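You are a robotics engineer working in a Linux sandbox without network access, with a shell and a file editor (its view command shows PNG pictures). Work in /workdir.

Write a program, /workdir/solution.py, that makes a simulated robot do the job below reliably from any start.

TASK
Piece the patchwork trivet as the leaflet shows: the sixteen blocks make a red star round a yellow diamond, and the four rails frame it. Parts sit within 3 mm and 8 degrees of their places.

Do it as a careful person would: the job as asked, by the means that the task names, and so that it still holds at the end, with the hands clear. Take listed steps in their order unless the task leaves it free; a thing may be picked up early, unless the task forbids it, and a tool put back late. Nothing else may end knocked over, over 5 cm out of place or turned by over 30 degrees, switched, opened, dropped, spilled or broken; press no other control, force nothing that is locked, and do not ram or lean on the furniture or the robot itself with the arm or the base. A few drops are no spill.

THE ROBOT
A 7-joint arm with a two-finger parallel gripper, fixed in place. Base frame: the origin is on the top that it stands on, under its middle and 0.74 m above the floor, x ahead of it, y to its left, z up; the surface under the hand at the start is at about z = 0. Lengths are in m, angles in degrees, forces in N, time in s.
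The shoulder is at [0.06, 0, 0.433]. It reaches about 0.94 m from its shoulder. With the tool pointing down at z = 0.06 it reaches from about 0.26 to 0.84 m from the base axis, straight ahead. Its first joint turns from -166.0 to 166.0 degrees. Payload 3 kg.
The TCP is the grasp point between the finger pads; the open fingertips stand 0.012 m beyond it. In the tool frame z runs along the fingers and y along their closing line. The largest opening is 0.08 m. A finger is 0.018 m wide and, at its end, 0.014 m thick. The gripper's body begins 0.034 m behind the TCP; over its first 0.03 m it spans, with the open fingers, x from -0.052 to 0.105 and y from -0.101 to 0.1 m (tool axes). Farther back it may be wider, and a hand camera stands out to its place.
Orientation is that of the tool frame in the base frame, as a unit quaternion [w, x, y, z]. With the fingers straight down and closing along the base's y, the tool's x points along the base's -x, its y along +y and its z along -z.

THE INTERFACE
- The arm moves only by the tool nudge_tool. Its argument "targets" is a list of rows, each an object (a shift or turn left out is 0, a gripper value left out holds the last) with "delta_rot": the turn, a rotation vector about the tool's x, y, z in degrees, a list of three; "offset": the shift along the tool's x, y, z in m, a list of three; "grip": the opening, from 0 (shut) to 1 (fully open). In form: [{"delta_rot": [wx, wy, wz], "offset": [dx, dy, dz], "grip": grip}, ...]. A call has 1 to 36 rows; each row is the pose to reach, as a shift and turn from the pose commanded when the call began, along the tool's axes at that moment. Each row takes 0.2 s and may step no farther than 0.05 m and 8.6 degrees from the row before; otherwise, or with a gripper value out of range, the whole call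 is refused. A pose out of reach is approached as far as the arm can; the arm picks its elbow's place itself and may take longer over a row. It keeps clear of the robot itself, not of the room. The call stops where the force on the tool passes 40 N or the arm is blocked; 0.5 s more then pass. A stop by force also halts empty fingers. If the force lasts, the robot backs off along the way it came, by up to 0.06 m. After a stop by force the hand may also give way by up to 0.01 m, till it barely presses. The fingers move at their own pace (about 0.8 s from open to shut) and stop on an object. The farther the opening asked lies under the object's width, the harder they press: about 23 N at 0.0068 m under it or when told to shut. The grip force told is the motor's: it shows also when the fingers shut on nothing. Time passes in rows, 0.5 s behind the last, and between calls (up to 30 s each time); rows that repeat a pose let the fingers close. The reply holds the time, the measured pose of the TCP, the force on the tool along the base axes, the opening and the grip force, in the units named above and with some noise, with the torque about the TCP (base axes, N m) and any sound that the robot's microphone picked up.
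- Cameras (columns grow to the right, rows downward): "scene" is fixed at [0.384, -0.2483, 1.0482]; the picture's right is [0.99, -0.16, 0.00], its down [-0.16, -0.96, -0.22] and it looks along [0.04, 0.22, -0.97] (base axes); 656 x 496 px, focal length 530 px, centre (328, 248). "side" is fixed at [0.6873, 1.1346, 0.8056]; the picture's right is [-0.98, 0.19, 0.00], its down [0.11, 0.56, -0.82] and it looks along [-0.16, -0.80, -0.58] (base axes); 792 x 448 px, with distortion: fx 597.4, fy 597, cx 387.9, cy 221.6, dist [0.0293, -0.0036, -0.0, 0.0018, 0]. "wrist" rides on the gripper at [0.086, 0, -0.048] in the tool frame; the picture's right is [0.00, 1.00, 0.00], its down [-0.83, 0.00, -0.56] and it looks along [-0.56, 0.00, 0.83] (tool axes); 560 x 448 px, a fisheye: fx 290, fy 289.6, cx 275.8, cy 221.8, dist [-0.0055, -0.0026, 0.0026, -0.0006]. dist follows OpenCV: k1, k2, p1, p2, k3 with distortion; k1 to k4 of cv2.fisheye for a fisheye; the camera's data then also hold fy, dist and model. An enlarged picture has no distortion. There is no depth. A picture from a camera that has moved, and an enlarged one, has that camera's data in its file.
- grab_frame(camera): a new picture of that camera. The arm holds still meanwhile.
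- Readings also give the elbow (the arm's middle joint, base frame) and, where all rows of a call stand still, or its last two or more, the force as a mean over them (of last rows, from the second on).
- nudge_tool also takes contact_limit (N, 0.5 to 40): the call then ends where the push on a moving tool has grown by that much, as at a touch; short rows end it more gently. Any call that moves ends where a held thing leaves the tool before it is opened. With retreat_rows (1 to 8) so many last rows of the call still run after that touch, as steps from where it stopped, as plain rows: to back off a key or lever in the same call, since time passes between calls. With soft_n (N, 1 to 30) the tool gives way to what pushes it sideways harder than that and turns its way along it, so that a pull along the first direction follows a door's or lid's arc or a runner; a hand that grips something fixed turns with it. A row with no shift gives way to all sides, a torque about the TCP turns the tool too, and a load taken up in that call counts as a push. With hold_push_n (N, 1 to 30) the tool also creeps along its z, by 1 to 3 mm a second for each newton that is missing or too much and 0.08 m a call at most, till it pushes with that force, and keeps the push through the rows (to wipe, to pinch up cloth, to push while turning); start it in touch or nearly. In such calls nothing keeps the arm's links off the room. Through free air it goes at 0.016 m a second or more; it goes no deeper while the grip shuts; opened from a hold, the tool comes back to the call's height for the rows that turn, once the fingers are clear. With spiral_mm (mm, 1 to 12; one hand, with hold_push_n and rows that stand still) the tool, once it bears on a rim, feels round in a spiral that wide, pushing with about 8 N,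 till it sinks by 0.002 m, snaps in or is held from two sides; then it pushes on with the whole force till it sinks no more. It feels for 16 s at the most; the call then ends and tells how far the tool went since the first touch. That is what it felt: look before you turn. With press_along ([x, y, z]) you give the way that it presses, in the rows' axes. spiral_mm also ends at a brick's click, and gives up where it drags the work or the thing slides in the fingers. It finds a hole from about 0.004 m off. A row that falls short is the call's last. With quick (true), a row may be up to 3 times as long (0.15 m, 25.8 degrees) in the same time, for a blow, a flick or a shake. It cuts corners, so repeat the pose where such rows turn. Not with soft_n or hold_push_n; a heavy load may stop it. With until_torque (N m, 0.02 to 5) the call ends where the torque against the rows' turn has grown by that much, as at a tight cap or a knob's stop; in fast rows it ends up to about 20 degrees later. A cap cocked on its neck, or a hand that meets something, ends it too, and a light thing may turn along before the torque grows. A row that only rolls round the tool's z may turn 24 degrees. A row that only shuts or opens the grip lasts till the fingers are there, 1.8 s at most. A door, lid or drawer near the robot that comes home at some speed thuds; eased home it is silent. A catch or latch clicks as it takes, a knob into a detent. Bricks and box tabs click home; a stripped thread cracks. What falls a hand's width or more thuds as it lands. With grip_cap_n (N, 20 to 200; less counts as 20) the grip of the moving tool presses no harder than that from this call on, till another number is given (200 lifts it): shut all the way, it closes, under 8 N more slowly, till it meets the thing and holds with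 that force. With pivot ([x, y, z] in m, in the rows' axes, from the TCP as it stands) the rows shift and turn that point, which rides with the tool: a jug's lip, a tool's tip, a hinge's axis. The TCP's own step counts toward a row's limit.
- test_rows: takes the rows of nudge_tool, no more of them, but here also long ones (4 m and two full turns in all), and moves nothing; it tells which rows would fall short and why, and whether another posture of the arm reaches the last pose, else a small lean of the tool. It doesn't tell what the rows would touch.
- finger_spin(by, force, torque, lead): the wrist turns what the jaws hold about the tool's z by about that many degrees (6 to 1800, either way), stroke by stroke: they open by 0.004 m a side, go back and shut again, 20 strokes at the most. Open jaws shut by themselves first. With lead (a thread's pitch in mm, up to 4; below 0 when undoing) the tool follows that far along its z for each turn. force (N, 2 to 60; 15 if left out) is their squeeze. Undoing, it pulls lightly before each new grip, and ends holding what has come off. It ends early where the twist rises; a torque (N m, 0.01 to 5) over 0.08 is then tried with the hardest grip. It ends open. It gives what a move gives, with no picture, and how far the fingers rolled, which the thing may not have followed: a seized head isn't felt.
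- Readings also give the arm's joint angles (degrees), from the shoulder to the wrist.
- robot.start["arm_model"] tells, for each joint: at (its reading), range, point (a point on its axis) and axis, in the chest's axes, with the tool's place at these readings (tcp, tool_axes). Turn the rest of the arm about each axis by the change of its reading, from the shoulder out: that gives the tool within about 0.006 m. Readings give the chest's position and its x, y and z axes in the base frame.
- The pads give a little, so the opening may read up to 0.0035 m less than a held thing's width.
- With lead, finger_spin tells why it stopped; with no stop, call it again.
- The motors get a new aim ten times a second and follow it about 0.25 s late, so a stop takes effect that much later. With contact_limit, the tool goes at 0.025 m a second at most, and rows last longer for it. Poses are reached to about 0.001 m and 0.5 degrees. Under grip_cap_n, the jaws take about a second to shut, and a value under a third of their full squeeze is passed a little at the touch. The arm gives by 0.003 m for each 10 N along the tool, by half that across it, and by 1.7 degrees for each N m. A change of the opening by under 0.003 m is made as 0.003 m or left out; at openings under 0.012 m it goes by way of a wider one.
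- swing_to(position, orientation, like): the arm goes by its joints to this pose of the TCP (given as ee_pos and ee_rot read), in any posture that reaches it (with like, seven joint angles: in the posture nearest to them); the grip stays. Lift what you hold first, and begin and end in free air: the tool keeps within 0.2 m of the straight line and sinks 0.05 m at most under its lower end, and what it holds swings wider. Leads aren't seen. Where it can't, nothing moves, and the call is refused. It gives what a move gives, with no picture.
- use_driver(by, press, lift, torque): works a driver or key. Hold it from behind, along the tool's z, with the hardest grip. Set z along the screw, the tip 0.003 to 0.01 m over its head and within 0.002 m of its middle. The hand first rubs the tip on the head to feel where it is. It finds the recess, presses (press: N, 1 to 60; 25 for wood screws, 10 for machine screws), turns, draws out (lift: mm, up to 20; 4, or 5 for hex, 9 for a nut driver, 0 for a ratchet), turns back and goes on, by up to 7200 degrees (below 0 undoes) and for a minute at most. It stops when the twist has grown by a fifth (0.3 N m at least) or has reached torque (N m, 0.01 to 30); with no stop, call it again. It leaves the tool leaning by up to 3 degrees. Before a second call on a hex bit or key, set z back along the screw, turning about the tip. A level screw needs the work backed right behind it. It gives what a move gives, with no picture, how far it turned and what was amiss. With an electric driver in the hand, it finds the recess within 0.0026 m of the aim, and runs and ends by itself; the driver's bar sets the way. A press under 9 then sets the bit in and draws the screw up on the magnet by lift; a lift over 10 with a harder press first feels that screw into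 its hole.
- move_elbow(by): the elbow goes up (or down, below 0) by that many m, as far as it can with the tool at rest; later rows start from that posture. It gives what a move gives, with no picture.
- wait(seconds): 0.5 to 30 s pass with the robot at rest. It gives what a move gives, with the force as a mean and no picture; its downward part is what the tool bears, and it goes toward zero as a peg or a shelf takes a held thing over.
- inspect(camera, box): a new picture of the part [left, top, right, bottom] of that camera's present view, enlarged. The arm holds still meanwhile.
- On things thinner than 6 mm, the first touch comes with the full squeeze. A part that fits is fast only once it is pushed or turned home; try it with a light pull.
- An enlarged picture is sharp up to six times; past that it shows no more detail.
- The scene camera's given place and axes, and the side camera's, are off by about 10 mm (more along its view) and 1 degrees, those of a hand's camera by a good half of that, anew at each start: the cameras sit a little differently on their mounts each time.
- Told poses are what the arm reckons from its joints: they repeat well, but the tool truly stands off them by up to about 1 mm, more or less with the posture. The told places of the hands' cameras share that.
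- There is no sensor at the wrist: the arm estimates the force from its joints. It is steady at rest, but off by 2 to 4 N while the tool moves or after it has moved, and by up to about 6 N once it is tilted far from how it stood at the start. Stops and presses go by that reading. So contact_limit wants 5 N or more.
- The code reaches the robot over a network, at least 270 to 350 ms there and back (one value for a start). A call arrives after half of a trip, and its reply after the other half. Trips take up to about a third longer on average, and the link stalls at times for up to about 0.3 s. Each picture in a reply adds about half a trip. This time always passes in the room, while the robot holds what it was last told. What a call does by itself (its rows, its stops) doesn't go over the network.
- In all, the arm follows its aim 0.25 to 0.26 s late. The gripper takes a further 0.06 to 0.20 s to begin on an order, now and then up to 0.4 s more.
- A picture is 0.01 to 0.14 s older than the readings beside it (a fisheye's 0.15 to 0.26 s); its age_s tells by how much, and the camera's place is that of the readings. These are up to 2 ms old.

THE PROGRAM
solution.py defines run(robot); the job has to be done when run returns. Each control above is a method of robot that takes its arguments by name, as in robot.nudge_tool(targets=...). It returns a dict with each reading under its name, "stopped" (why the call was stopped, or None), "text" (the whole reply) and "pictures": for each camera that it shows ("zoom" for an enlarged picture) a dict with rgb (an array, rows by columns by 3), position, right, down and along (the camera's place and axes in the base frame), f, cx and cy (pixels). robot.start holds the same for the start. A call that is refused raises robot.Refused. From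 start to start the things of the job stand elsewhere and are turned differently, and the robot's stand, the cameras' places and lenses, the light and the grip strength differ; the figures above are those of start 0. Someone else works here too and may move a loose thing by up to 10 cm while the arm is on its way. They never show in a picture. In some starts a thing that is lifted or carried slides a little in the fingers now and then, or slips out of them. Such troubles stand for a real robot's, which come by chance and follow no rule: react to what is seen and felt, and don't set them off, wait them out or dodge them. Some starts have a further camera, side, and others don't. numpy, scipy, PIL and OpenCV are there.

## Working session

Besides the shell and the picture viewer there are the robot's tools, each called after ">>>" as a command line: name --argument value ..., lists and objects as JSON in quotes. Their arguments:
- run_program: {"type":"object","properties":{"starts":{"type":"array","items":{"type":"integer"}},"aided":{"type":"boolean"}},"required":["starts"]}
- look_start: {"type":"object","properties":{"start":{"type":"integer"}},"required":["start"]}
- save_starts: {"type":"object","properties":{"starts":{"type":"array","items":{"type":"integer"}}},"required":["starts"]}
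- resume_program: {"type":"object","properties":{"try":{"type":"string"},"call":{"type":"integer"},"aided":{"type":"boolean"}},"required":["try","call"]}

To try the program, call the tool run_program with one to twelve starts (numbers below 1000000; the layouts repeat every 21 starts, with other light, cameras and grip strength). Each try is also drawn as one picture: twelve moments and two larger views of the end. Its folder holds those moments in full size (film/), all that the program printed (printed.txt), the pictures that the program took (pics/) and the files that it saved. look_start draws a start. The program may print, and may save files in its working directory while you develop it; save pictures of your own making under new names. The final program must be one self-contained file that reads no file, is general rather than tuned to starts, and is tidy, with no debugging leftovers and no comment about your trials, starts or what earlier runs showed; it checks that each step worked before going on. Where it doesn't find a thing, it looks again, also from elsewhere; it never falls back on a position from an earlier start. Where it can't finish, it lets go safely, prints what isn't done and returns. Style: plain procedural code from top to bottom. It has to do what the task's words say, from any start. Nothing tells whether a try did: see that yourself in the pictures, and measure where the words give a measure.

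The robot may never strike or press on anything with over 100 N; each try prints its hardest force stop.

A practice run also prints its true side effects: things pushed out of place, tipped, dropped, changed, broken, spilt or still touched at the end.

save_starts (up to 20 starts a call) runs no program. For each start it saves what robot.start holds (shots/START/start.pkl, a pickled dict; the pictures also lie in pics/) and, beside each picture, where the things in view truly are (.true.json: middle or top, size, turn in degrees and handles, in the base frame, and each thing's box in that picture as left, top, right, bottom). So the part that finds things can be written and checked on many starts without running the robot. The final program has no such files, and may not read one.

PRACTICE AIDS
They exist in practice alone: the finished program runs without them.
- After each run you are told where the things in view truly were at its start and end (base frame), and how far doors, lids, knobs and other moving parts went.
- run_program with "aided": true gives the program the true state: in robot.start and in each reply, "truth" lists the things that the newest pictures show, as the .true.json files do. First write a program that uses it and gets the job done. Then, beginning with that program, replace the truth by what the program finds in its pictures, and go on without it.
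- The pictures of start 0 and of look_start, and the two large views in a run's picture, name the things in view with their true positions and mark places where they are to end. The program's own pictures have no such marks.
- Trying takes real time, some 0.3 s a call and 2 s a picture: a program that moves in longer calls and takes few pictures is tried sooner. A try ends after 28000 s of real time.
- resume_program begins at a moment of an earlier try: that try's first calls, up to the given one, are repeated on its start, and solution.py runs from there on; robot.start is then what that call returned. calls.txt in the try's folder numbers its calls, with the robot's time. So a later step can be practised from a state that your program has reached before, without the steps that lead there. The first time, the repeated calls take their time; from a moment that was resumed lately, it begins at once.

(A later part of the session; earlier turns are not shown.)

```bash
cd /workdir && cat src/i_seat.py; cat dev/shim.py; cat dev/lib.py dev/sum.sh
```

```text
# ---------------------------------------------------------------- room at a seat

def seating_ways(seat, board, grasps):
    """For hand poses in the part's frame: the ways down to where the fingertips just clear the neighbours' tops."""
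    ways = []
    for hand in board @ seat["at"] @ grasps:
        depth = board[2, 3] + seat["at"][2, 3] - tip_height(hand)
        ways.append([raised(hand, height) for height in (0.036, 0.022 if seat["kind"] == "rail" else 0.019, depth + 0.0008)])
    return np.array(ways)


def rate_seating(seat, board, grasps):
    load = carry_all(inverse(grasps), part_points(seat["kind"], np.eye(4)))
    return rate_ways(seating_ways(seat, board, grasps), grip_widths(seat["kind"], grasps) + 0.006, load, board=board)


def seating_costs(seat, board):
    """The fine grasps, each with what it costs to seat the part with it."""
    grasps, costs = fine_grasps(seat["kind"])
    costs = costs + rate_seating(seat, board, grasps.reshape(-1, 4, 4))[0].reshape(costs.shape)
    if len(like_turns(seat["kind"])) > 1:
        costs[:] = costs.min(0)
    return grasps.reshape(-1, 4, 4), costs.ravel()


def plan_slide(shift):
    """The best hand pose for drawing the board along by the two tall pegs at a corner, with its joint angles; or None."""
    pegs = [at for at, size in free_pegs() if size == TALL_PEG]
    hands = [S["board"] @ hand_pose((*(a + b) / 2, TIP + 0.004), np.degrees(np.arctan2(*(a - b)[::-1])) + 90)
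             for a, b in itertools.permutations(pegs, 2) if np.linalg.norm(a - b) < 0.05]
    if not hands:
        return None
    ways = np.stack([raised(hands, 0.04), hands], 1)
    awkward, joints = rate_ways(ways, PEG_GRIP + 0.01)
    awkward += rate_ways(pose(shift) @ ways, PEG_GRIP + 0.01, board=pose(shift) @ S["board"])[0]
    best = awkward.argmin()
    return (hands[best], joints[best]) if np.isfinite(awkward[best]) else None


def slide_board(shift, hand, joints):
    """Draw the board along and measure where it got to, as it may turn and lag behind the hand."""
    set_grip(PEG_GRIP + 0.01)
    travel(raised(hand, 0.04), joints)
    if not board_is_there(look()):
        return find_board_again()
    before = S["board"]
    settle_at(raised(hand, 0.018))
    if not feel(hand, step=0.003) and not set_grip(PEG_GRIP - 0.008) and abs(S["opening"] - PEG_GRIP) < 0.004:
        feel(pose(shift) @ S["hand"], 18, 0.004)
        S["board"] = pose((S["hand"] - hand)[:3, 3] * (1, 1, 0)) @ before
    set_grip(PEG_GRIP + 0.01)
    move(raised(S["hand"], 0.04))
    find_board_again()
    S["slid"] = S["slid"] + (S["board"] - before)[:3, 3]


def make_room(needy):
    """Slide the board if that gives the hand more room at these seats. Returns whether it did.

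    It goes over 45 mm in all only where nothing less will do.
    """
    def awkwardness(seat, board):
        return np.clip(seating_costs(seat, board)[1].min() - 2, 0, 20)

    needy = sorted(needy, key=lambda seat: -awkwardness(seat, S["board"]))
    rim = box_points((-BOARD_HALF, -BOARD_HALF, 0), (BOARD_HALF, BOARD_HALF, 0), 0.01)
    best = sum(awkwardness(seat, S["board"]) for seat in needy) - 1, None
    for length, angle in itertools.product((0.015, 0.025, 0.035, 0.044, 0.06, 0.08), range(0, 360, 15)):
        shift = carry(spin(yaw_of(S["board"]) + angle), (length, 0, 0)) - S["slid"]
        distance, points = np.linalg.norm(shift), carry(pose(shift) @ S["board"], rim)
        room = min(low_distance(points, loose_boxes()).min(), tall_distance(points).min() + 0.003, stand_distance(points).min())
        if distance < 0.005 or room < 0.002:
            continue
        new = np.abs(carry(inverse(S["board as mapped"]), points)[:, :2]).max(1) > BOARD_HALF + 0.02
        cost = 30 * distance + 10 * (length > 0.045) + min((S["heights"][map_cell(points[new])] > MAT_THICK * 0.75).sum() / 4, 3)
        lagging = pose(shift * (1 - 0.003 / distance)) @ S["board"]
        for seat in needy:
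            cost += awkwardness(seat, lagging) if cost < best[0] else np.inf
        if cost < best[0] and (plan := plan_slide(shift)):
            best = cost, (shift, *plan)
    if best[1]:
        slide_board(*best[1])
    return bool(best[1])


def room_at(seat):
    """The grasps with which the seat can be filled and their costs, after sliding the board where that is needed."""
    rails = [other for other in S["seats"] if other["kind"] == "rail" and not other["filled"] and other is not seat]
    while seat.setdefault("slides", 0) < 6:
        if all(seating_costs(other, S["board"])[1].min() < 4 for other in [seat] + rails * (seat["kind"] == "rail")):
            break
        seat["slides"] += 1
        if not make_room([seat] + rails):
            break
    return seating_costs(seat, S["board"])


# ---------------------------------------------------------------- choosing a part

def easiest(parts, grasps, costs, limit):
    """The part that is easiest to take, if any costs less than the limit."""
    best = None
    for part in parts:
        plan = plan_pick(part, grasps, costs)
        if plan and plan["cost"] < limit:
            best, limit = part, plan["cost"] - 0.3
        if limit < 1:
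            break
    return best


def clear_the_way():
    """Move a part that lies on the board, or one by the robot's stand that the growing trivet would wall in."""
    for part in sorted(S["parts"], key=lambda part: radius_of(part["at"][:3, 3])):
        cramped = radius_of(part["at"][:3, 3]) < 0.2 and part.get("tries", 0) < 2
        if cramped:
            part["tries"] = part.get("tries", 0) + 1
            grasps, costs = fine_grasps(part["kind"])
            cramped = not easiest([part], grasps.reshape(-1, 4, 4), costs.ravel(), 3)
        if over_board(part["kind"], part["at"]):
            find_board_again()
            if "eye" in part and is_seated(part):
                forget(part)
                return True
        if (cramped or over_board(part["kind"], part["at"])) and move_out(part):
            return True
    return False


def fetch(seat):
    """Take a part for the seat. One that cannot be taken suitably is first moved to where it can."""
    kind = seat["kind"]
    grasps, costs = room_at(seat)
    if not np.isfinite(costs.min()):
        raise RuntimeError("the hand has no room at the seat")
    if not any_loose(kind):
        search_everywhere(kind)
    parts = sorted((part for part in S["parts"] if part["kind"] == kind), key=lambda part: apart(part["at"], S["board"]))
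    costs = np.where(costs < costs.min() + 2.6, costs - costs.min(), np.inf)
    part = easiest(parts, grasps, costs, 5)
    if part:
        pick(part, grasps, costs)
        return
    parts += [part for part in S["parts"] if part["kind"] in UNNAMED]
    crowd = [other for other in S["parts"] if any(0 < apart(other["at"], part["at"]) < 0.08 for part in parts)]
    if not any(move_out(part) for part in parts + crowd):
        for part in parts:
            forget(part)
        S["discount"] = min(S["discount"] + 0.004, 0.008)  # the map errs on the high side, and a grasp ends in a guarded move
        raise RuntimeError("no such part can be reached" if parts else "no such part is to be seen")


# ---------------------------------------------------------------- seating a part

def plan_seating(seat):
    """The best way to seat the part as it is held, and the joint angles at its start; None if there is none."""
    grasps = np.array([spin(turn) @ inverse(S["held"]["at"]) for turn in like_turns(seat["kind"])])
    awkward, joints = rate_seating(seat, S["board"], grasps)
    ways = seating_ways(seat, S["board"], grasps)
    best = (awkward + detour(ways[:, 0], joints)).argmin()
    return (ways[best], joints[best]) if np.isfinite(awkward[best]) else None


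def settle_at(hand):
    """Move to the pose and correct what is left over."""
    for attempt in range(4):
        stopped = move(hand)
        if stopped:
            raise RuntimeError(stopped)
        if apart(S["hand"], hand) < 0.0005 and abs(wrap(yaw_of(S["hand"]) - yaw_of(hand))) < 0.3:
            return


def sink_swaying(height, radius):
    """Let the hand down to this height in small circles, so that a part finds its pegs."""
    shares = np.linspace(0, 1, 36)[1:]
    sway = radius * np.interp(shares, (0, 0.1, 0.75, 0.95), (0, 1, 1, 0)) * np.exp(10j * np.pi * shares)
    drop = (height - S["hand"][2, 3]) * shares
    return move(*(pose(shift) @ S["hand"] for shift in zip(sway.real, sway.imag, drop)), contact_limit=12)


def lower_onto_seat(seat):
    """Carry the part over its seat, measure both from there and let it down. Returns whether it got there."""
    looked, misses = False, 0
    for attempt in range(10):
        plan = plan_seating(seat)
        if plan is None:
            return False
        (hover, low, deepest), joints = plan
        if not nearly_at(hover):
            travel(hover, joints)
            looked = False
        if not looked:
            if not measure_grip():
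                return False
            looked = board_is_there(look())
            if not looked:
                find_board_again()
            continue
        settle_at(low)
        if seat["kind"] == "rail" or misses:
            stopped = sink_swaying(deepest[2, 3], 0.0015)
        else:
            stopped = feel(raised(S["hand"], deepest[2, 3] - S["hand"][2, 3]), 8, 0.003)
        if not holding() or not stopped or S["hand"][2, 3] < deepest[2, 3] + 0.001:
            return True
        move(hover)
        looked, misses = False, misses + 1
        if misses == 3:
            break
    return False


def press_home(seat):
    """Press on the part with the shut fingers; the height of the touch tells whether it is seated.

    One that has caught on its peg or on a neighbour is rubbed round until it drops.
    """
    top = S["level"] + seat["at"][2, 3]
    set_grip(0)
    feel(raised(S["hand"], top + 0.005 - tip_height(S["hand"])), step=0.005)
    height = touch_down(top - 0.005, 9)
    for radius in (0.003, 0.005):
        if height is not None and top + 0.0015 < height < top + 0.009:
            sink_swaying(S["hand"][2, 3] - 0.002, radius)
            move(raised(S["hand"], 0.005))
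            height = touch_down(top - 0.005, 9)
    move(raised(S["hand"], 0.05))
    return height is not None and abs(height - top) < 0.0015


def let_go(seat):
    """Let the part drop home. Returns whether it sits there."""
    set_grip(2 * half_size(seat["kind"])[1] + 0.007)
    S["held"] = None
    move(raised(S["hand"], 0.018))
    return press_home(seat)


def recover():
    """After trouble: get the hand up, and look for a part that it has lost."""
    note(S["robot"].wait(seconds=0.5))
    rise_clear()
    if S["held"] and not holding():
        kind, S["held"] = S["held"]["kind"], None
        search_near(S["hand"][:3, 3], kind)


def try_to_fill(seat):
    """One step towards filling the seat. Returns whether its part now sits there."""
    if S["held"]:
        measure_grip()
        set_aside()
    if clear_the_way():
        return False
    above = part_points(seat["kind"], raised(S["board"] @ seat["at"], 0.01))
    for part in S["parts"]:
        if box_distance(above, *box_of(part["kind"], part["at"])).min() < -0.002:
            look_again_for(part)
            raise RuntimeError("a loose part lies in the way")
    fetch(seat)
    if not S["held"]:
        return False
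    if not lower_onto_seat(seat):
        set_aside()
        return False
    if let_go(seat):
        return True
    find_board_again()
    search_near((S["board"] @ seat["at"])[:3, 3], seat["kind"])
    return False


def fill(seat):
    """Bring a part to the seat, trying again after whatever goes wrong."""
    troubles, recovered = 0, True
    for attempt in range(24):
        try:
            if not recovered:
                recovered = True
                recover()
            seat["filled"] = try_to_fill(seat)
        except (RuntimeError, S["robot"].Refused) as trouble:
            print(f"Trouble with a {seat['kind']} part: {trouble}")
            troubles, recovered = troubles + 1, False
        if seat["filled"] or troubles > 5:
            break
    S.update(shunned=[], discount=0.0)


# ---------------------------------------------------------------- the job

def shows_part(view, seat):
    at = S["board"] @ seat["at"]
    if seat["kind"] == "rail":
        colour = colour_at(view, at, np.array([(x, 0, 0) for x in np.linspace(-0.06, 0.06, 9)]))
        return colour is not None and ratio(colour, 0, 1) > 0.03
    kind, seen = name_block(view, at)
    return kind == seat["kind"] and np.allclose(seen, at)


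def check_trivet():
    """Look the trivet over, and feel where the pictures leave a doubt. A seat that fails counts as empty again."""
    doubtful, views = [seat for seat in S["seats"] if seat["filled"]], []
    for attempt in range(3):
        view = view_from_above(S["board"][:3, 3], 0.24, 0.16, views)
        if view is None or not board_is_there(view):
            find_board_again()
            continue
        views.append(view)
        doubtful = [seat for seat in doubtful if not shows_part(view, seat)]
        if not doubtful:
            return
    for seat in doubtful:
        above = carry(S["board"] @ seat["at"], (0, 0.005 * (seat["kind"] == "rail"), 0.04))
        if go_to_best([hand_pose(above, yaw_of(S["board"]) + turn) for turn in range(0, 360, 90)], 0):
            seat["filled"] = press_home(seat)


def piece_trivet():
    survey()
    for attempt in range(3):
        for seat in S["seats"]:
            blocks_missing = any(not other["filled"] and other["kind"] != "rail" for other in S["seats"])
            if not seat["filled"] and not (seat["kind"] == "rail" and blocks_missing):
                fill(seat)
        if S["held"] and holding():
            set_aside()
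        check_trivet()
        if all(seat["filled"] for seat in S["seats"]):
            return


def withdraw():
    """Put down whatever is still held, and take the hand up."""
    if S["held"] and holding():
        feel(raised(S["hand"], 0.003 - tip_height(S["hand"])), step=0.004)
        release()
    move(raised(S["hand"], max(0.0, 0.14 - S["hand"][2, 3])))


def run(robot):
    begin(robot)
    try:
        piece_trivet()
    except (RuntimeError, robot.Refused) as trouble:
        print(f"Giving up: {trouble}")
    withdraw()
    missing = [f"{number} ({seat['kind']})" for number, seat in enumerate(S["seats"], 1) if not seat["filled"]]
    print("Not done: no part at seats " + ", ".join(missing) if missing else "The trivet is pieced.")


# ---- development shim
import pickle as _pk, time as _tm, traceback as _tb
np.set_printoptions(precision=1, suppress=True, linewidth=170)
_OUT = open('out.txt', 'w'); _LOG = []; _T0 = _tm.time()
def say(*a): print('%4.0f|%5.0f' % (_tm.time() - _T0, S.get('clock', 0)), *a, file=_OUT, flush=True)
def _p(T): return '(%.1f %.1f %.1f y%.1f t%.1f)' % (*(T[:3, 3] * 1000), yaw_of(T), tilt_of(T))
_note, _look, _travel = note, look, travel
def note(reply):
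    r = _note(reply); S['clock'] = reply['clock']; S['force'] = reply['ft_force']
    if r and 'by as much as was asked' not in r: say('STOPPED', r[:200], _p(S['hand']), reply['ft_force'])
    if reply.get('sound'): say('SOUND', reply['sound'])
    return r
def _state():
    import copy
    return copy.deepcopy({k: S[k] for k in ('mount', 'level', 'seats', 'parts', 'held', 'board', 'calibrated', 'joints', 'hand', 'opening', 'shift') if k in S})
def look(*a):
    v = _look(*a); v['n'] = len(_LOG)
    _LOG.append(None)
    with open('views.pkl', 'ab') as f:
        _pk.dump(dict(view={k: (cv2.imencode('.png', x)[1] if k == 'rgb' else x) for k, x in v.items()}, args=a, state=_state(), by=_tb.extract_stack()[-2].name), f)
    return v
def travel(goal, joints):
    t = _tm.time()
    try: _travel(goal, joints)
    except Exception as e:
        say('travel failed', e, _p(goal), joints.round()); raise
    if np.abs(S['joints'] - joints).max() > 15: say('posture differs', joints.round(), S['joints'].round())
def _wrap(name, before=None, after=None):
    f = globals()[name]
    def g(*a, **k):
        if before: say(name, before(*a, **k))
        try: r = f(*a, **k)
        except Exception as e:
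            say(name, 'raised', repr(e)[:300]); raise
        if after: say(name, '->', after(r, *a, **k))
        return r
    globals()[name] = g
def _g(T): return '(%.1f %.1f %.1f r%s)' % (*(T[:3, 3] * 1000), rotation_of(pose(turn=(180, 0, 0)) @ T).round(1))
def _parts(): return ' '.join(p['kind'][:2] + '(%.0f %.0f %.0f)' % tuple(p['at'][:3, 3] * 1000) for p in S['parts'])
def _dump(name):
    import copy
    _pk.dump({k: v for k, v in S.items() if k != 'robot'}, open(name, 'wb'))
_wrap('survey', None, lambda r: (_dump('S.pkl'), _p(S['board']), '%.4f' % S['level'], len(S['parts']), _parts())[1:])
_wrap('fill', lambda s: ('=========', [x is s for x in S['seats']].index(True), s['kind']))
_wrap('pick', lambda p, *a: (p['kind'], _p(p['at'])), lambda r, *a: (r, round(S['opening'], 4), _p(S['hand']), S['held'] and _g(S['held']['at'])))
_wrap('look_at_part', None, lambda r, p: (r, 'v%d' % (len(_LOG) - 1), _p(p['at']), '%.2f' % p['doubt']))
_wrap('measure_grip', lambda: _g(S['held']['at']), lambda r: (bool(r), 'v%d' % (len(_LOG) - 1), _g(S['held']['at'])))
_wrap('close_on', None, lambda r, p, plan: (r, _p(p['at'])))
_wrap('turn_over', lambda: '')
_wrap('grip_gently', None, lambda r, w: (bool(r), round(S['opening'], 4)))
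_wrap('move_out', lambda p: (p['kind'], _p(p['at'])))
_wrap('board_is_there', None, lambda r, v: (r, 'v%d' % v['n'], _p(S['board'])))
_wrap('lower_onto_seat', None, lambda r, s: (r, _p(S['hand']), S['held'] and _p(inverse(S['board'] @ s['at']) @ S['hand'] @ S['held']['at'])))
_wrap('touch_down', None, lambda r, *a: r and round(r * 1000, 1))
_wrap('let_go', None, lambda r, s: (r, 'v%d' % (len(_LOG) - 1)) if not r or s['kind']=='rail' else r)
_wrap('swing')
_wrap('sink_swaying', lambda h, r: (round(h * 1000, 1), r), lambda r, *a: (r and 'MISS', _p(S['hand']), S['force']))
_wrap('solve_mount', None, lambda r, *a: (len(a[0]), round(r[2] * 1000, 2)))
_feel = feel
def feel(goal, *a, **k):
    r = _feel(goal, *a, **k)
    if r and _tb.extract_stack()[-2].name in ('lower_onto_seat', 'slide_board'): say('MISS', _p(goal), _p(S['hand']), S['force'])
    return r
_wrap('check_trivet', None, lambda r: ('v%d' % (len(_LOG) - 1), [int(s['filled']) for s in S['seats']]))
_wrap('set_aside', lambda *a: _p(S['hand']), lambda r, *a: (_p(S['hand']), S['parts'][-1]['kind'], _p(S['parts'][-1]['at'])))
_wrap('make_room', lambda s: [round(seating_costs(x, S['board'])[1].min(), 1) for x in s], lambda r, *a: _p(S['board']))
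_wrap('slide_board', lambda s, h, j: (s * 1000, _p(h)))
_wrap('search_near', lambda p, *k: (k, np.array(p) * 1000), lambda r, p, *a: ('v%d' % (len(_LOG) - 1), [q['kind'] + _p(q['at']) for q in S['parts'] if apart(q['at'], pose(p)) < .13 and 'eye' in q][::-1][:3]))
_wrap('search_everywhere', lambda k: k, lambda r, *a: _parts())
_wrap('find_board_again', lambda: '', lambda r: _p(S['board']))
_wrap('recover', lambda: _p(S['hand']))
_wrap('fetch')
_wrap('tumbled_block', None, lambda r, *a: r is not None and _p(r))
_wrap('fallen_rails', None, lambda r, *a: [_p(T) for T in r])
_run = run
def run(robot):
    try: _run(robot)
    except Exception:
        say(_tb.format_exc()); raise
    finally:
        _dump('Send.pkl')
    say('END')
import pickle,time,sys,json,glob
sys.path.insert(0,'/workdir')
exec(''.join(open(f).read() for f in sorted(glob.glob('/workdir/src/[a-z]_*.py'))))
_upd=dict(discount=0.0)
_hr=hand_room
def hand_room(*a,**k):
    S.setdefault('discount',0.0); return _hr(*a,**k)
np.set_printoptions(precision=1,suppress=True,linewidth=200)
def _p(T): return '(%.1f %.1f %.1f y%.1f t%.1f)' % (*(T[:3, 3] * 1000), yaw_of(T), tilt_of(T))
def views_of(run):
    out=[]
    with open(glob.glob(f'/workdir/runs/{run}*/views.pkl')[0],'rb') as f:
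        while True:
            try: e=pickle.load(f)
            except EOFError: return out
            out.append(e)
def load(e,state=True):
    v=dict(e['view']); v['rgb']=cv2.imdecode(v['rgb'],1)
    if state: S.update(e['state'])
    return v
def start(st):
    class R:
        start=pickle.load(open(f'/workdir/shots/{st%21}/start.pkl','rb'))
        Refused=KeyError
    begin(R)
def truth(st):
    T={}
    for f in glob.glob(f'/workdir/shots/{st%21}/pics/*.true.json'):
        for t in json.load(open(f))['things']: T[tuple(t['centre'])]=t
    return list(T.values())
def dots(im,v,P,c=(0,255,0),r=1):
    for u in project(v,P):
        if np.abs(u).max()<5000: cv2.circle(im,(int(round(u[0]*8)),int(round(u[1]*8))),r*6,c,-1,cv2.LINE_AA,3)
def wire(im,v,T,low,high,c=(0,255,0)):
    P=box_points(low,high,.002); P=P[(np.isclose(P,low)|np.isclose(P,high)).sum(1)>1]
    dots(im,v,carry(T,P),c)
def show(ims,cols=3,name='a'):
    h=max(i.shape[0] for i in ims); w=max(i.shape[1] for i in ims)
    ims=[np.pad(i,((0,h-i.shape[0]),(0,w-i.shape[1]),(0,0))) for i in ims]+[np.zeros((h,w,3),np.uint8)]*(-len(ims)%cols)
    cv2.imwrite(f'/workdir/tmp/{name}.png',np.vstack([np.hstack(ims[i:i+cols]) for i in range(0,len(ims),cols)])[...,::-1])
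#!/bin/bash
# unusual events of a run
for d in /workdir/runs/$1*; do echo "## $d: $(grep -c '=====' $d/out.txt) fills, $(tail -1 $d/out.txt)"; 
awk '/=====/{h=$0; next} /MISS|raised|STOPPED|SOUND|False|search_|set_aside|make_room|slide|recover|find_board|failed|differs|Traceback|File|Error|check_trivet/{if(h!=""){print h; h=""} print}' $d/out.txt | cut -c1-${2:-170} | head -${3:-60}; done
```

```bash
cd /workdir && sed -n 225,420p runs/030_start134/out.txt | cut -c1-190
```

```text
 883|  862 measure_grip (-0.3 -0.0 6.4 r[ 0. -0. 90.])
 884|  862 measure_grip -> (True, 'v82', '(0.6 -0.1 6.4 r[ 0.1 -0.  89.9])')
 886|  862 board_is_there -> (True, 'v83', '(500.5 17.5 11.7 y-126.2 t0.0)')
 889|  866 lower_onto_seat -> (True, '(431.5 39.4 38.8 y143.8 t0.5)', '(0.1 -0.3 6.7 y-0.1 t0.4)')
 898|  874 touch_down -> 25.4
 902|  876 let_go -> True
 902|  876 fill ('=========', 15, 'cream')
 902|  876 pick ('cream', '(591.1 494.9 13.7 y32.8 t0.0)')
 907|  882 look_at_part -> (True, 'v84', '(590.3 495.2 14.6 y32.8 t0.0)', '0.12')
 921|  900 grip_gently -> (True, 0.0441)
 921|  900 close_on -> (True, '(590.3 495.2 14.5 y32.8 t0.0)')
 923|  901 pick -> (True, 0.0441, '(589.4 495.6 75.2 y-147.4 t0.1)', '(0.1 0.0 7.3 r[  -0.   -0. -180.])')
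 925|  903 STOPPED the held thing left the tool; the commanded pose is now the measured one (593.9 330.8 72.4 y-141.2 t0.4) [-0.2, -2.0, -0.8]
 925|  903 swing raised RuntimeError('the held thing left the tool; the commanded pose is now the measured one')
 925|  903 travel failed the held thing left the tool; the commanded pose is now the measured one (404.2 2.6 69.0 y-126.2 t0.0) [  0.  29.   0. 158.   0.  -8. -53.]
 925|  903 lower_onto_seat raised RuntimeError('the held thing left the tool; the commanded pose is now the measured one')
 925|  903 recover (593.9 330.8 72.4 y-141.2 t0.4)
 926|  905 search_near (('cream',), array([593.3, 332.2,  72.1]))
 938|  912 tumbled_block -> (591.7 335.6 23.0 y139.9 t6.1)
 938|  912 search_near -> ('v87', ['cream(591.4 335.1 24.2 y49.0 t0.0)'])
 938|  912 pick ('cream', '(591.4 335.1 24.2 y49.0 t0.0)')
 943|  919 look_at_part -> (True, 'v88', '(590.6 336.8 21.6 y49.1 t0.0)', '0.13')
 957|  937 grip_gently -> (True, 0.0441)
 957|  937 close_on -> (True, '(590.9 336.4 22.3 y49.1 t0.0)')
 959|  939 pick -> (True, 0.0441, '(590.5 336.5 83.2 y-40.9 t0.2)', '(0.3 0.0 6.6 r[-0.  0. 90.])')
 964|  943 STOPPED the held thing left the tool; the commanded pose is now the measured one (403.9 3.7 68.5 y-126.4 t0.1) [-0.3, -0.9, 2.1]
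 964|  943 swing raised RuntimeError('the held thing left the tool; the commanded pose is now the measured one')
 964|  943 travel failed the held thing left the tool; the commanded pose is now the measured one (404.2 2.7 68.3 y-126.2 t0.0) [  0.  30.   0. 158.   0.  -8. -53.]
 964|  943 lower_onto_seat raised RuntimeError('the held thing left the tool; the commanded pose is now the measured one')
 964|  943 recover (403.9 3.7 68.5 y-126.4 t0.1)
 965|  945 search_near (('cream',), array([403.9,   3.8,  68.4]))
 979|  955 tumbled_block -> False
 979|  955 search_near -> ('v91', ['cream(403.9 2.3 25.6 y53.6 t0.0)'])
 979|  955 find_board_again 
 989|  964 board_is_there -> (True, 'v93', '(500.7 17.0 11.7 y-126.1 t0.0)')
 989|  964 find_board_again -> (500.7 17.0 11.7 y-126.1 t0.0)
 989|  964 move_out ('cream', '(403.9 2.3 25.6 y53.6 t0.0)')
 990|  964 pick ('cream', '(403.9 2.3 25.6 y53.6 t0.0)')
 995|  969 look_at_part -> (True, 'v94', '(405.2 2.6 24.2 y53.8 t0.0)', '0.13')
1036|  988 grip_gently -> (True, 0.0609)
1036|  988 close_on -> (True, '(404.1 2.6 25.5 y53.8 t0.0)')
1043|  990 STOPPED stopped in row 3: the held thing left the tool; the commanded pose is now the measured one (396.5 1.3 57.4 y-171.5 t15.0) [0.6, 0.1, -0.4]
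1043|  990 pick raised RuntimeError('stopped in row 3: the held thing left the tool; the commanded pose is now the measured one')
1043|  990 move_out raised RuntimeError('stopped in row 3: the held thing left the tool; the commanded pose is now the measured one')
1043|  990 recover (396.5 1.3 57.4 y-171.5 t15.0)
1044|  992 search_near (('cream',), array([396.6,   1.2,  62.3]))
1058| 1001 tumbled_block -> (405.1 5.5 28.5 y-38.9 t7.7)
1058| 1001 search_near -> ('v97', ['cream(405.6 5.2 25.7 y49.9 t0.0)'])
1058| 1001 find_board_again 
1065| 1010 board_is_there -> (True, 'v99', '(501.9 17.5 11.7 y-128.0 t0.0)')
1065| 1010 find_board_again -> (501.9 17.5 11.7 y-128.0 t0.0)
1065| 1010 move_out ('cream', '(405.6 5.2 25.7 y49.9 t0.0)')
1066| 1010 pick ('cream', '(405.6 5.2 25.7 y49.9 t0.0)')
1070| 1014 look_at_part -> (True, 'v100', '(406.6 5.4 24.2 y50.0 t0.0)', '0.14')
1089| 1026 STOPPED stopped in row 5: the held thing left the tool; the commanded pose is now the measured one (396.9 4.6 30.8 y-174.4 t15.0) [-1.6, -1.8, 0.6]
1089| 1026 grip_gently -> (False, 0.0549)
1093| 1027 close_on -> (False, '(405.8 5.4 25.5 y50.0 t0.0)')
1095| 1029 find_board_again 
1099| 1034 board_is_there -> (True, 'v102', '(505.5 19.0 11.7 y-129.6 t0.0)')
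1099| 1034 find_board_again -> (505.5 19.0 11.7 y-129.6 t0.0)
1099| 1034 search_near (('cream',), array([405.8,   5.4,  25.5]))
1112| 1043 tumbled_block -> (407.8 9.1 28.6 y-138.2 t7.7)
1112| 1043 search_near -> ('v105', ['cream(408.3 9.3 25.6 y41.3 t0.0)', 'red(476.4 -49.3 31.4 y-45.9 t0.0)', 'red(435.5 42.7 31.0 y-136.1 t1.9)'])
1112| 1043 pick -> (False, 0.0759, '(404.2 9.5 208.9 y120.0 t19.9)', None)
1112| 1043 find_board_again 
1120| 1052 board_is_there -> (True, 'v107', '(505.2 19.0 11.7 y-129.6 t0.0)')
1120| 1052 find_board_again -> (505.2 19.0 11.7 y-129.6 t0.0)
1120| 1052 move_out ('cream', '(408.3 9.3 25.6 y41.3 t0.0)')
1122| 1052 pick ('cream', '(408.3 9.3 25.6 y41.3 t0.0)')
1131| 1063 look_at_part -> (True, 'v108', '(407.7 9.1 24.3 y41.0 t0.0)', '0.12')
1166| 1078 grip_gently -> (True, 0.0522)
1166| 1078 close_on -> (True, '(408.7 9.2 25.4 y41.0 t0.0)')
1180| 1080 pick -> (True, 0.05, '(400.6 7.9 84.2 y10.8 t12.0)', '(10.3 0.0 2.0 r[ -3.1 -11.7  29.9])')
1180| 1080 set_aside (400.6 7.9 84.2 y10.8 t12.0)
1203| 1091 set_aside -> ('(371.5 163.9 74.2 y29.9 t11.8)', 'cream', '(380.2 168.4 14.5 y59.8 t0.0)')
1203| 1091 find_board_again 
1212| 1098 board_is_there -> (True, 'v110', '(509.3 24.0 11.7 y-140.2 t0.0)')
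1212| 1098 find_board_again -> (509.3 24.0 11.7 y-140.2 t0.0)
1212| 1098 move_out ('red', '(435.5 42.7 31.0 y-136.1 t1.9)')
1214| 1098 pick ('red', '(435.5 42.7 31.0 y-136.1 t1.9)')
1231| 1111 look_at_part -> (False, 'v111', '(435.5 42.7 31.0 y-136.1 t1.9)', '0.24')
1236| 1113 look_at_part -> (False, 'v112', '(435.5 42.7 31.0 y-136.1 t1.9)', '0.24')
1238| 1116 search_near (('red',), array([435.5,  42.7,  31. ]))
1263| 1128 tumbled_block -> (423.9 0.1 36.6 y111.1 t14.1)
1263| 1128 search_near -> ('v115', ['red(427.2 55.7 38.6 y-142.3 t0.0)', 'red(476.4 -49.3 31.4 y-45.9 t0.0)'])
1263| 1128 pick -> (False, 0.0, '(433.1 46.2 208.4 y120.0 t19.8)', None)
1263| 1128 find_board_again 
1281| 1137 board_is_there -> (True, 'v117', '(509.5 23.9 11.7 y-140.4 t0.0)')
1281| 1137 find_board_again -> (509.5 23.9 11.7 y-140.4 t0.0)
1281| 1137 move_out ('tumbled', '(423.9 0.1 36.6 y111.1 t14.1)')
1282| 1137 pick ('tumbled', '(423.9 0.1 36.6 y111.1 t14.1)')
1308| 1154 grip_gently -> (True, 0.0441)
1308| 1154 close_on -> (True, '(423.9 0.1 36.6 y111.1 t14.1)')
1312| 1156 pick -> (True, 0.0441, '(408.2 -5.9 92.1 y-158.9 t1.0)', '(-15.8 0.0 0.6 r[-11.8  11.8 -89.4])')
1312| 1156 set_aside (408.2 -5.9 92.1 y-158.9 t1.0)
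1318| 1159 STOPPED the held thing left the tool; the commanded pose is now the measured one (370.4 267.0 73.5 y-149.9 t14.8) [0.4, -0.9, 0.2]
1318| 1159 swing raised RuntimeError('the held thing left the tool; the commanded pose is now the measured one')
1318| 1159 travel failed the held thing left the tool; the commanded pose is now the measured one (371.5 266.4 73.9 y-150.0 t15.0) [ 38.  31.   2. 140.   3.  24.   6.]
1318| 1159 set_aside raised RuntimeError('the held thing left the tool; the commanded pose is now the measured one')
1318| 1159 move_out raised RuntimeError('the held thing left the tool; the commanded pose is now the measured one')
1318| 1159 recover (370.4 267.0 73.5 y-149.9 t14.8)
1320| 1161 search_near (('tumbled',), array([370.7, 266.7,  73.6]))
1336| 1168 tumbled_block -> (366.4 222.3 15.2 y-71.9 t4.5)
1336| 1168 search_near -> ('v120', ['red(366.2 222.8 16.2 y17.6 t9.2)', 'cream(387.4 174.8 16.3 y33.7 t0.0)'])
1336| 1168 find_board_again 
1348| 1177 board_is_there -> (True, 'v122', '(509.7 24.0 11.7 y-140.4 t0.0)')
1348| 1177 find_board_again -> (509.7 24.0 11.7 y-140.4 t0.0)
1348| 1177 move_out ('red', '(427.2 55.7 38.6 y-142.3 t0.0)')
1350| 1177 pick ('red', '(427.2 55.7 38.6 y-142.3 t0.0)')
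1359| 1184 look_at_part -> (True, 'v123', '(426.9 59.0 30.0 y-144.1 t9.0)', '0.16')
1387| 1198 grip_gently -> (True, 0.0441)
1387| 1198 close_on -> (True, '(427.4 59.4 29.1 y-144.1 t9.0)')
1390| 1200 pick -> (True, 0.0441, '(430.2 61.4 93.7 y-143.9 t6.2)', '(3.8 0.0 9.7 r[-0. 15. -0.])')
1390| 1200 set_aside (430.2 61.4 93.7 y-143.9 t6.2)
1406| 1213 set_aside -> ('(437.9 304.5 78.4 y-120.1 t15.0)', 'red', '(434.9 299.0 14.5 y-120.1 t0.0)')
1406| 1213 find_board_again 
1413| 1218 board_is_there -> (True, 'v125', '(509.5 24.0 11.7 y-140.4 t0.0)')
1413| 1218 find_board_again -> (509.5 24.0 11.7 y-140.4 t0.0)
1413| 1218 move_out ('red', '(476.4 -49.3 31.4 y-45.9 t0.0)')
1415| 1218 pick ('cream', '(387.4 174.8 16.3 y33.7 t0.0)')
1421| 1225 look_at_part -> (True, 'v126', '(387.8 174.9 14.1 y33.6 t0.0)', '0.12')
1440| 1243 grip_gently -> (True, 0.0441)
1440| 1243 close_on -> (True, '(388.0 174.5 14.6 y33.6 t0.0)')
1443| 1245 pick -> (True, 0.0441, '(387.6 174.7 76.0 y-56.3 t0.5)', '(0.5 0.0 6.0 r[ 0.  0. 90.])')
1446| 1248 measure_grip (0.5 0.0 6.0 r[ 0.  0. 90.])
1448| 1248 measure_grip -> (True, 'v127', '(0.9 -0.1 6.0 r[-0.2 -0.1 89.9])')
1450| 1248 board_is_there -> (True, 'v128', '(509.5 23.8 11.7 y-140.4 t0.0)')
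1454| 1252 lower_onto_seat -> (True, '(412.8 33.4 38.2 y-140.4 t0.0)', '(0.0 -0.3 6.5 y-0.1 t0.2)')
1465| 1260 touch_down -> 25.6
1468| 1261 let_go -> True
1468| 1261 fill ('=========', 16, 'rail')
1468| 1261 find_board_again 
1475| 1266 board_is_there -> (True, 'v130', '(509.7 23.9 11.7 y-140.4 t0.0)')
1475| 1266 find_board_again -> (509.7 23.9 11.7 y-140.4 t0.0)
1475| 1266 move_out ('red', '(476.4 -49.3 31.4 y-45.9 t0.0)')
1477| 1266 make_room [np.float64(inf), np.float64(0.8), np.float64(0.8), np.float64(1.5)]
1481| 1266 slide_board (array([-28.1,  33.9,   0. ]), '(513.6 150.5 27.7 y106.0 t0.0)')
1492| 1278 board_is_there -> (True, 'v131', '(509.2 24.3 11.7 y-140.2 t0.0)')
1540| 1293 find_board_again 
1549| 1299 board_is_there -> (True, 'v133', '(490.2 56.4 11.7 y-137.2 t0.0)')
1549| 1299 find_board_again -> (490.2 56.4 11.7 y-137.2 t0.0)
1549| 1299 make_room -> (490.2 56.4 11.7 y-137.2 t0.0)
1549| 1299 pick ('rail', '(282.4 -153.4 21.2 y-46.2 t0.0)')
1556| 1305 look_at_part -> (True, 'v134', '(283.2 -154.7 21.6 y-46.0 t0.0)', '0.11')
1571| 1319 grip_gently -> (True, 0.0213)
1571| 1319 close_on -> (True, '(283.3 -154.4 22.6 y-46.0 t0.0)')
1574| 1322 pick -> (True, 0.0213, '(333.3 -188.9 64.9 y134.0 t0.2)', '(-0.4 0.0 5.5 r[   0.    0. -180.])')
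1583| 1328 measure_grip (-0.4 0.0 5.5 r[   0.    0. -180.])
1585| 1328 measure_grip -> (True, 'v135', '(1.3 0.0 5.3 r[  0.1   0.  180. ])')
1588| 1328 board_is_there -> (False, 'v136', '(490.2 56.4 11.7 y-137.2 t0.0)')
1588| 1328 find_board_again 
1629| 1350 find_board_again raised RuntimeError('the board is lost')
1629| 1350 lower_onto_seat raised RuntimeError('the board is lost')
1629| 1350 recover (488.0 52.6 209.3 y-120.1 t20.2)
1631| 1352 measure_grip (1.3 0.0 5.3 r[  0.1   0.  180. ])
1633| 1352 measure_grip -> (True, 'v145', '(1.0 0.1 5.4 r[  -0.    0. -180.])')
1633| 1352 set_aside (487.9 52.5 209.3 y-120.1 t20.2)
1647| 1365 set_aside -> ('(290.2 256.9 75.0 y-90.0 t0.1)', 'rail', '(290.2 256.7 14.5 y90.0 t0.0)')
1647| 1365 find_board_again 
1655| 1370 board_is_there -> (True, 'v147', '(490.0 56.9 11.7 y-137.2 t0.0)')
1655| 1370 find_board_again -> (490.0 56.9 11.7 y-137.2 t0.0)
1655| 1370 move_out ('red', '(476.4 -49.3 31.4 y-45.9 t0.0)')
1656| 1370 pick ('red', '(476.4 -49.3 31.4 y-45.9 t0.0)')
1663| 1376 look_at_part -> (False, 'v148', '(476.4 -49.3 31.4 y-45.9 t0.0)', '0.22')
1667| 1379 look_at_part -> (False, 'v149', '(476.4 -49.3 31.4 y-45.9 t0.0)', '0.22')
1668| 1382 search_near (('red',), array([476.4, -49.3,  31.4]))
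1683| 1389 tumbled_block -> False
1683| 1389 search_near -> ('v152', [])
1683| 1389 pick -> (False, 0.0, '(474.4 -52.8 208.4 y-119.9 t19.8)', None)
1684| 1389 pick ('rail', '(290.2 256.7 14.5 y90.0 t0.0)')
1693| 1399 look_at_part -> (True, 'v153', '(290.4 257.5 16.9 y90.0 t0.0)', '0.17')
1708| 1414 grip_gently -> (True, 0.0213)
1708| 1414 close_on -> (True, '(290.6 259.6 14.4 y90.0 t0.0)')
1710| 1416 pick -> (True, 0.0213, '(290.1 257.4 77.4 y-90.2 t0.1)', '(-0.2 0.0 4.3 r[  -0.   -0. -180.])')
1715| 1419 measure_grip (-0.2 0.0 4.3 r[  -0.   -0. -180.])
1717| 1419 measure_grip -> (True, 'v154', '(3.0 0.0 4.1 r[  0.5   0.  179.9])')
1719| 1419 board_is_there -> (False, 'v155', '(490.0 56.9 11.7 y-137.2 t0.0)')
1719| 1419 find_board_again 
1756| 1442 find_board_again raised RuntimeError('the board is lost')
1756| 1442 lower_onto_seat raised RuntimeError('the board is lost')
1756| 1442 recover (488.0 53.3 208.3 y-120.1 t20.0)
1758| 1444 measure_grip (3.0 0.0 4.1 r[  0.5   0.  179.9])
1760| 1444 measure_grip -> (True, 'v164', '(2.9 0.1 4.3 r[  0.5   0.  180. ])')
1760| 1444 set_aside (488.0 53.3 208.2 y-120.2 t20.0)
1776| 1456 set_aside -> ('(290.1 259.8 73.8 y-90.2 t0.3)', 'rail', '(290.2 256.9 14.3 y89.8 t0.0)')
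1776| 1456 pick ('rail', '(290.2 256.9 14.3 y89.8 t0.0)')
1779| 1458 look_at_part -> (True, 'v165', '(290.1 258.2 17.1 y89.7 t0.0)', '0.16')
1791| 1471 grip_gently -> (True, 0.0213)
1791| 1471 close_on -> (True, '(290.2 260.1 14.6 y89.7 t0.0)')
1793| 1473 pick -> (True, 0.0213, '(290.3 258.3 77.5 y-90.2 t0.5)', '(0.4 0.0 4.8 r[   0.   -0. -180.])')
1799| 1478 measure_grip (0.4 0.0 4.8 r[   0.   -0. -180.])
1801| 1478 measure_grip -> (True, 'v166', '(3.5 0.0 4.7 r[  -0.7   -0.  -179.8])')
1803| 1478 board_is_there -> (False, 'v167', '(490.0 56.9 11.7 y-137.2 t0.0)')
1803| 1478 find_board_again 
1843| 1501 find_board_again raised RuntimeError('the board is lost')
1843| 1501 lower_onto_seat raised RuntimeError('the board is lost')
```

```bash
cd /workdir && for d in runs/0[2-3]*_start*; do [ -f $d/out.txt ] && echo "$d slips=$(grep -c 'STOPPED.*left the tool' $d/out.txt) turn=$(grep -c 'turn_over $' $d/out.txt) turnfail=$(grep -c 'turn_over raised' $d/out.txt) blank=$(grep -c "move_out ('blank" $d/out.txt) tumb=$(grep -c "move_out ('tumbled" $d/out.txt) $(tail -1 $d/out.txt)"; done; cat dev/t58.py; cat dev/ed.py; cat dev/e13.py
```

```text
runs/020_start41 slips=0 turn=0 turnfail=0 blank=0 tumb=0   44|   54 END
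runs/020_start49 slips=0 turn=0 turnfail=0 blank=0 tumb=0 1070| 1033 END
runs/021_start23 slips=2 turn=1 turnfail=0 blank=1 tumb=0 1132| 1153 END
runs/021_start26 slips=0 turn=0 turnfail=0 blank=0 tumb=0 1154| 1189 END
runs/021_start32 slips=1 turn=0 turnfail=0 blank=0 tumb=0  928|  943 END
runs/021_start41 slips=3 turn=0 turnfail=0 blank=0 tumb=0 1129| 1156 END
runs/023_start29 slips=0 turn=0 turnfail=0 blank=0 tumb=0 1240| 1039 END
runs/023_start35 slips=3 turn=0 turnfail=0 blank=0 tumb=0 1691| 1491 END
runs/023_start40 slips=0 turn=0 turnfail=0 blank=0 tumb=0 1136|  942 END
runs/023_start46 slips=0 turn=0 turnfail=0 blank=0 tumb=0 1261| 1038 END
runs/023_start47 slips=4 turn=0 turnfail=0 blank=0 tumb=0 1374| 1181 END
runs/024_start40 slips=0 turn=2 turnfail=0 blank=4 tumb=3 2307| 2276 END
runs/025_start40 slips=0 turn=0 turnfail=0 blank=2 tumb=0 1446| 1957 END
runs/026_start29 slips=3 turn=0 turnfail=0 blank=0 tumb=4 2233| 2262 END
runs/027_start106 slips=1 turn=0 turnfail=0 blank=0 tumb=1 1047| 1177 END
runs/027_start107 slips=0 turn=0 turnfail=0 blank=0 tumb=0  979| 1059 END
runs/027_start108 slips=0 turn=0 turnfail=0 blank=0 tumb=0  880|  953 END
runs/027_start111 slips=2 turn=0 turnfail=0 blank=0 tumb=1  914| 1009 END
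runs/027_start114 slips=0 turn=0 turnfail=0 blank=0 tumb=0 1252| 1272 END
runs/027_start115 slips=0 turn=0 turnfail=0 blank=0 tumb=0  890|  976 END
runs/028_start109 slips=0 turn=0 turnfail=0 blank=0 tumb=0  940|  993 END
runs/028_start110 slips=4 turn=1 turnfail=0 blank=4 tumb=0 1901| 1988 END
runs/028_start112 slips=0 turn=0 turnfail=0 blank=0 tumb=0  879|  946 END
runs/028_start113 slips=0 turn=0 turnfail=0 blank=0 tumb=0 2609| 2610 END
runs/028_start117 slips=0 turn=0 turnfail=0 blank=0 tumb=0 1459| 1530 END
runs/028_start118 slips=0 turn=0 turnfail=0 blank=0 tumb=0  909|  947 END
runs/028_start120 slips=0 turn=0 turnfail=0 blank=0 tumb=0  871|  953 END
runs/028_start135 slips=0 turn=0 turnfail=0 blank=0 tumb=0  928|  986 END
runs/030_start116 slips=2 turn=0 turnfail=0 blank=0 tumb=0 2140| 1786 END
runs/030_start119 slips=8 turn=0 turnfail=0 blank=72 tumb=1 5190| 4973 END
runs/030_start121 slips=4 turn=0 turnfail=0 blank=0 tumb=2 1428| 1249 END
runs/030_start122 slips=4 turn=0 turnfail=0 blank=0 tumb=1 1317| 1165 END
runs/030_start123 slips=0 turn=0 turnfail=0 blank=0 tumb=0 1268| 1132 END
runs/030_start131 slips=0 turn=0 turnfail=0 blank=0 tumb=0 1253| 1147 END
runs/030_start134 slips=9 turn=1 turnfail=1 blank=2 tumb=2 7506| 6265 END
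runs/030_start138 slips=2 turn=0 turnfail=0 blank=0 tumb=0 1184| 1081 END
exec(open('/workdir/dev/lib.py').read())
S.update(pickle.load(open(sys.argv[1],'rb')))
x,y=float(sys.argv[2])/1000,float(sys.argv[3])/1000
part=min(S['parts'],key=lambda p:apart(p['at'],pose((x,y,0))))
if len(sys.argv)>4: S['parts']=[p for p in S['parts'] if p is part or p['kind']=='rail' and radius_of(p['at'][:3,3])<9 and p['at'][0,3]<part['at'][0,3]]
print(part['kind'],_p(part['at']))
G,C=coarse_grasps(part['kind']); at=levelled(part['at'],part['at'][2,3]); H=at@G; W=grip_widths(part['kind'],G)+.006
boxes=board_boxes(S['board']); P=carry_all(H,BODY_POINTS)
f=FINGER_POINTS+W.reshape(-1,1,1)*(0,.5,0); F=carry_all(H,np.concatenate([f,f*(1,-1,1)],1))
M=np.array([(low_distance(P,boxes+loose_boxes())-.004).min(1),(floor_distance(P)-.004).min(1),(tall_distance(P)-.007).min(1),(stand_distance(P)-.004).min(1),low_distance(F,boxes+loose_boxes(part)).min(1),(tall_distance(F)+.003).min(1),(stand_distance(F)-.004).min(1)]).T
g=first_guesses(H); J,ok=solve_arm(np.tile(H,(4,1,1,1)).reshape(-1,4,4),g.reshape(-1,7),True); R=np.where(ok,arm_room(J),-9).reshape(4,-1)
M=np.column_stack([M,R.max(0)])
print('blow bfloor btall bstand flow ftall fstand arm')
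print('pass', (M>0).sum(0), len(M), (M>0).all(1).sum())
for k in np.argsort(-M.min(1))[:14]:
    print(_p(H[k]),'lean dir z',H[k][:3,2].round(2),M[k]*1000,J.reshape(4,-1,7)[R[:,k].argmax(),k].round())
def sub(f,a,b,new):
    f='/workdir/'+f; s=open(f).read(); i=s.index(a); j=s.index(b,i) if b else len(s); open(f,'w').write(s[:i]+new+s[j:])
def rep(f,a,b):
    f='/workdir/'+f; s=open(f).read(); assert s.count(a)==1,(f,a,s.count(a)); open(f,'w').write(s.replace(a,b))

_los = lower_onto_seat
_rng = np.random.default_rng(2)
_RUN, _FIRST = '023_start29', 13
def lower_onto_seat(seat):
    if seat.get('dropped', 0) >= 2: return _los(seat)
    plan = plan_seating(seat)
    if plan is None: return False
    seat['dropped'] = seat.get('dropped', 0) + 1
    (hover, low, deepest), joints = plan
    travel(hover, joints)
    for k in range(20):
        shift = (S['board'] - hover)[:3, 3] * (1, 1, 0) * _rng.uniform(-.1, .3) + (*_rng.uniform(-.015, .015, 2), 0.012)
        goal = pose(shift) @ hover @ pose(turn=(0, _rng.uniform(-3, 3) * (1 if seat['kind'] == 'rail' else 6), _rng.uniform(-25, 25)))
        if min(np.min(hand_room(np.array([goal, raised(goal, .02)]), .06, held_points())), 1) > 0.001: move(goal); break
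    say('DROP', _p(S['hand'])); set_grip(S['opening'] + .015); move(raised(S['hand'], .02)); set_grip(0)
    raise RuntimeError('dropped on purpose')
def survey():
    robot = S['robot']
    S.update(_pk.load(open(f'/workdir/runs/{_RUN}/S.pkl', 'rb')), robot=robot); unmap_parts()
    f = open(f'/workdir/runs/{_RUN}/views.pkl', 'rb')
    while True:
        e = _pk.load(f)
        if e['state']['seats'][_FIRST - 1]['filled']: break
    S.update(e['state']); note(robot.start); _dump('S.pkl')
def begin(robot): S['robot'] = robot
```

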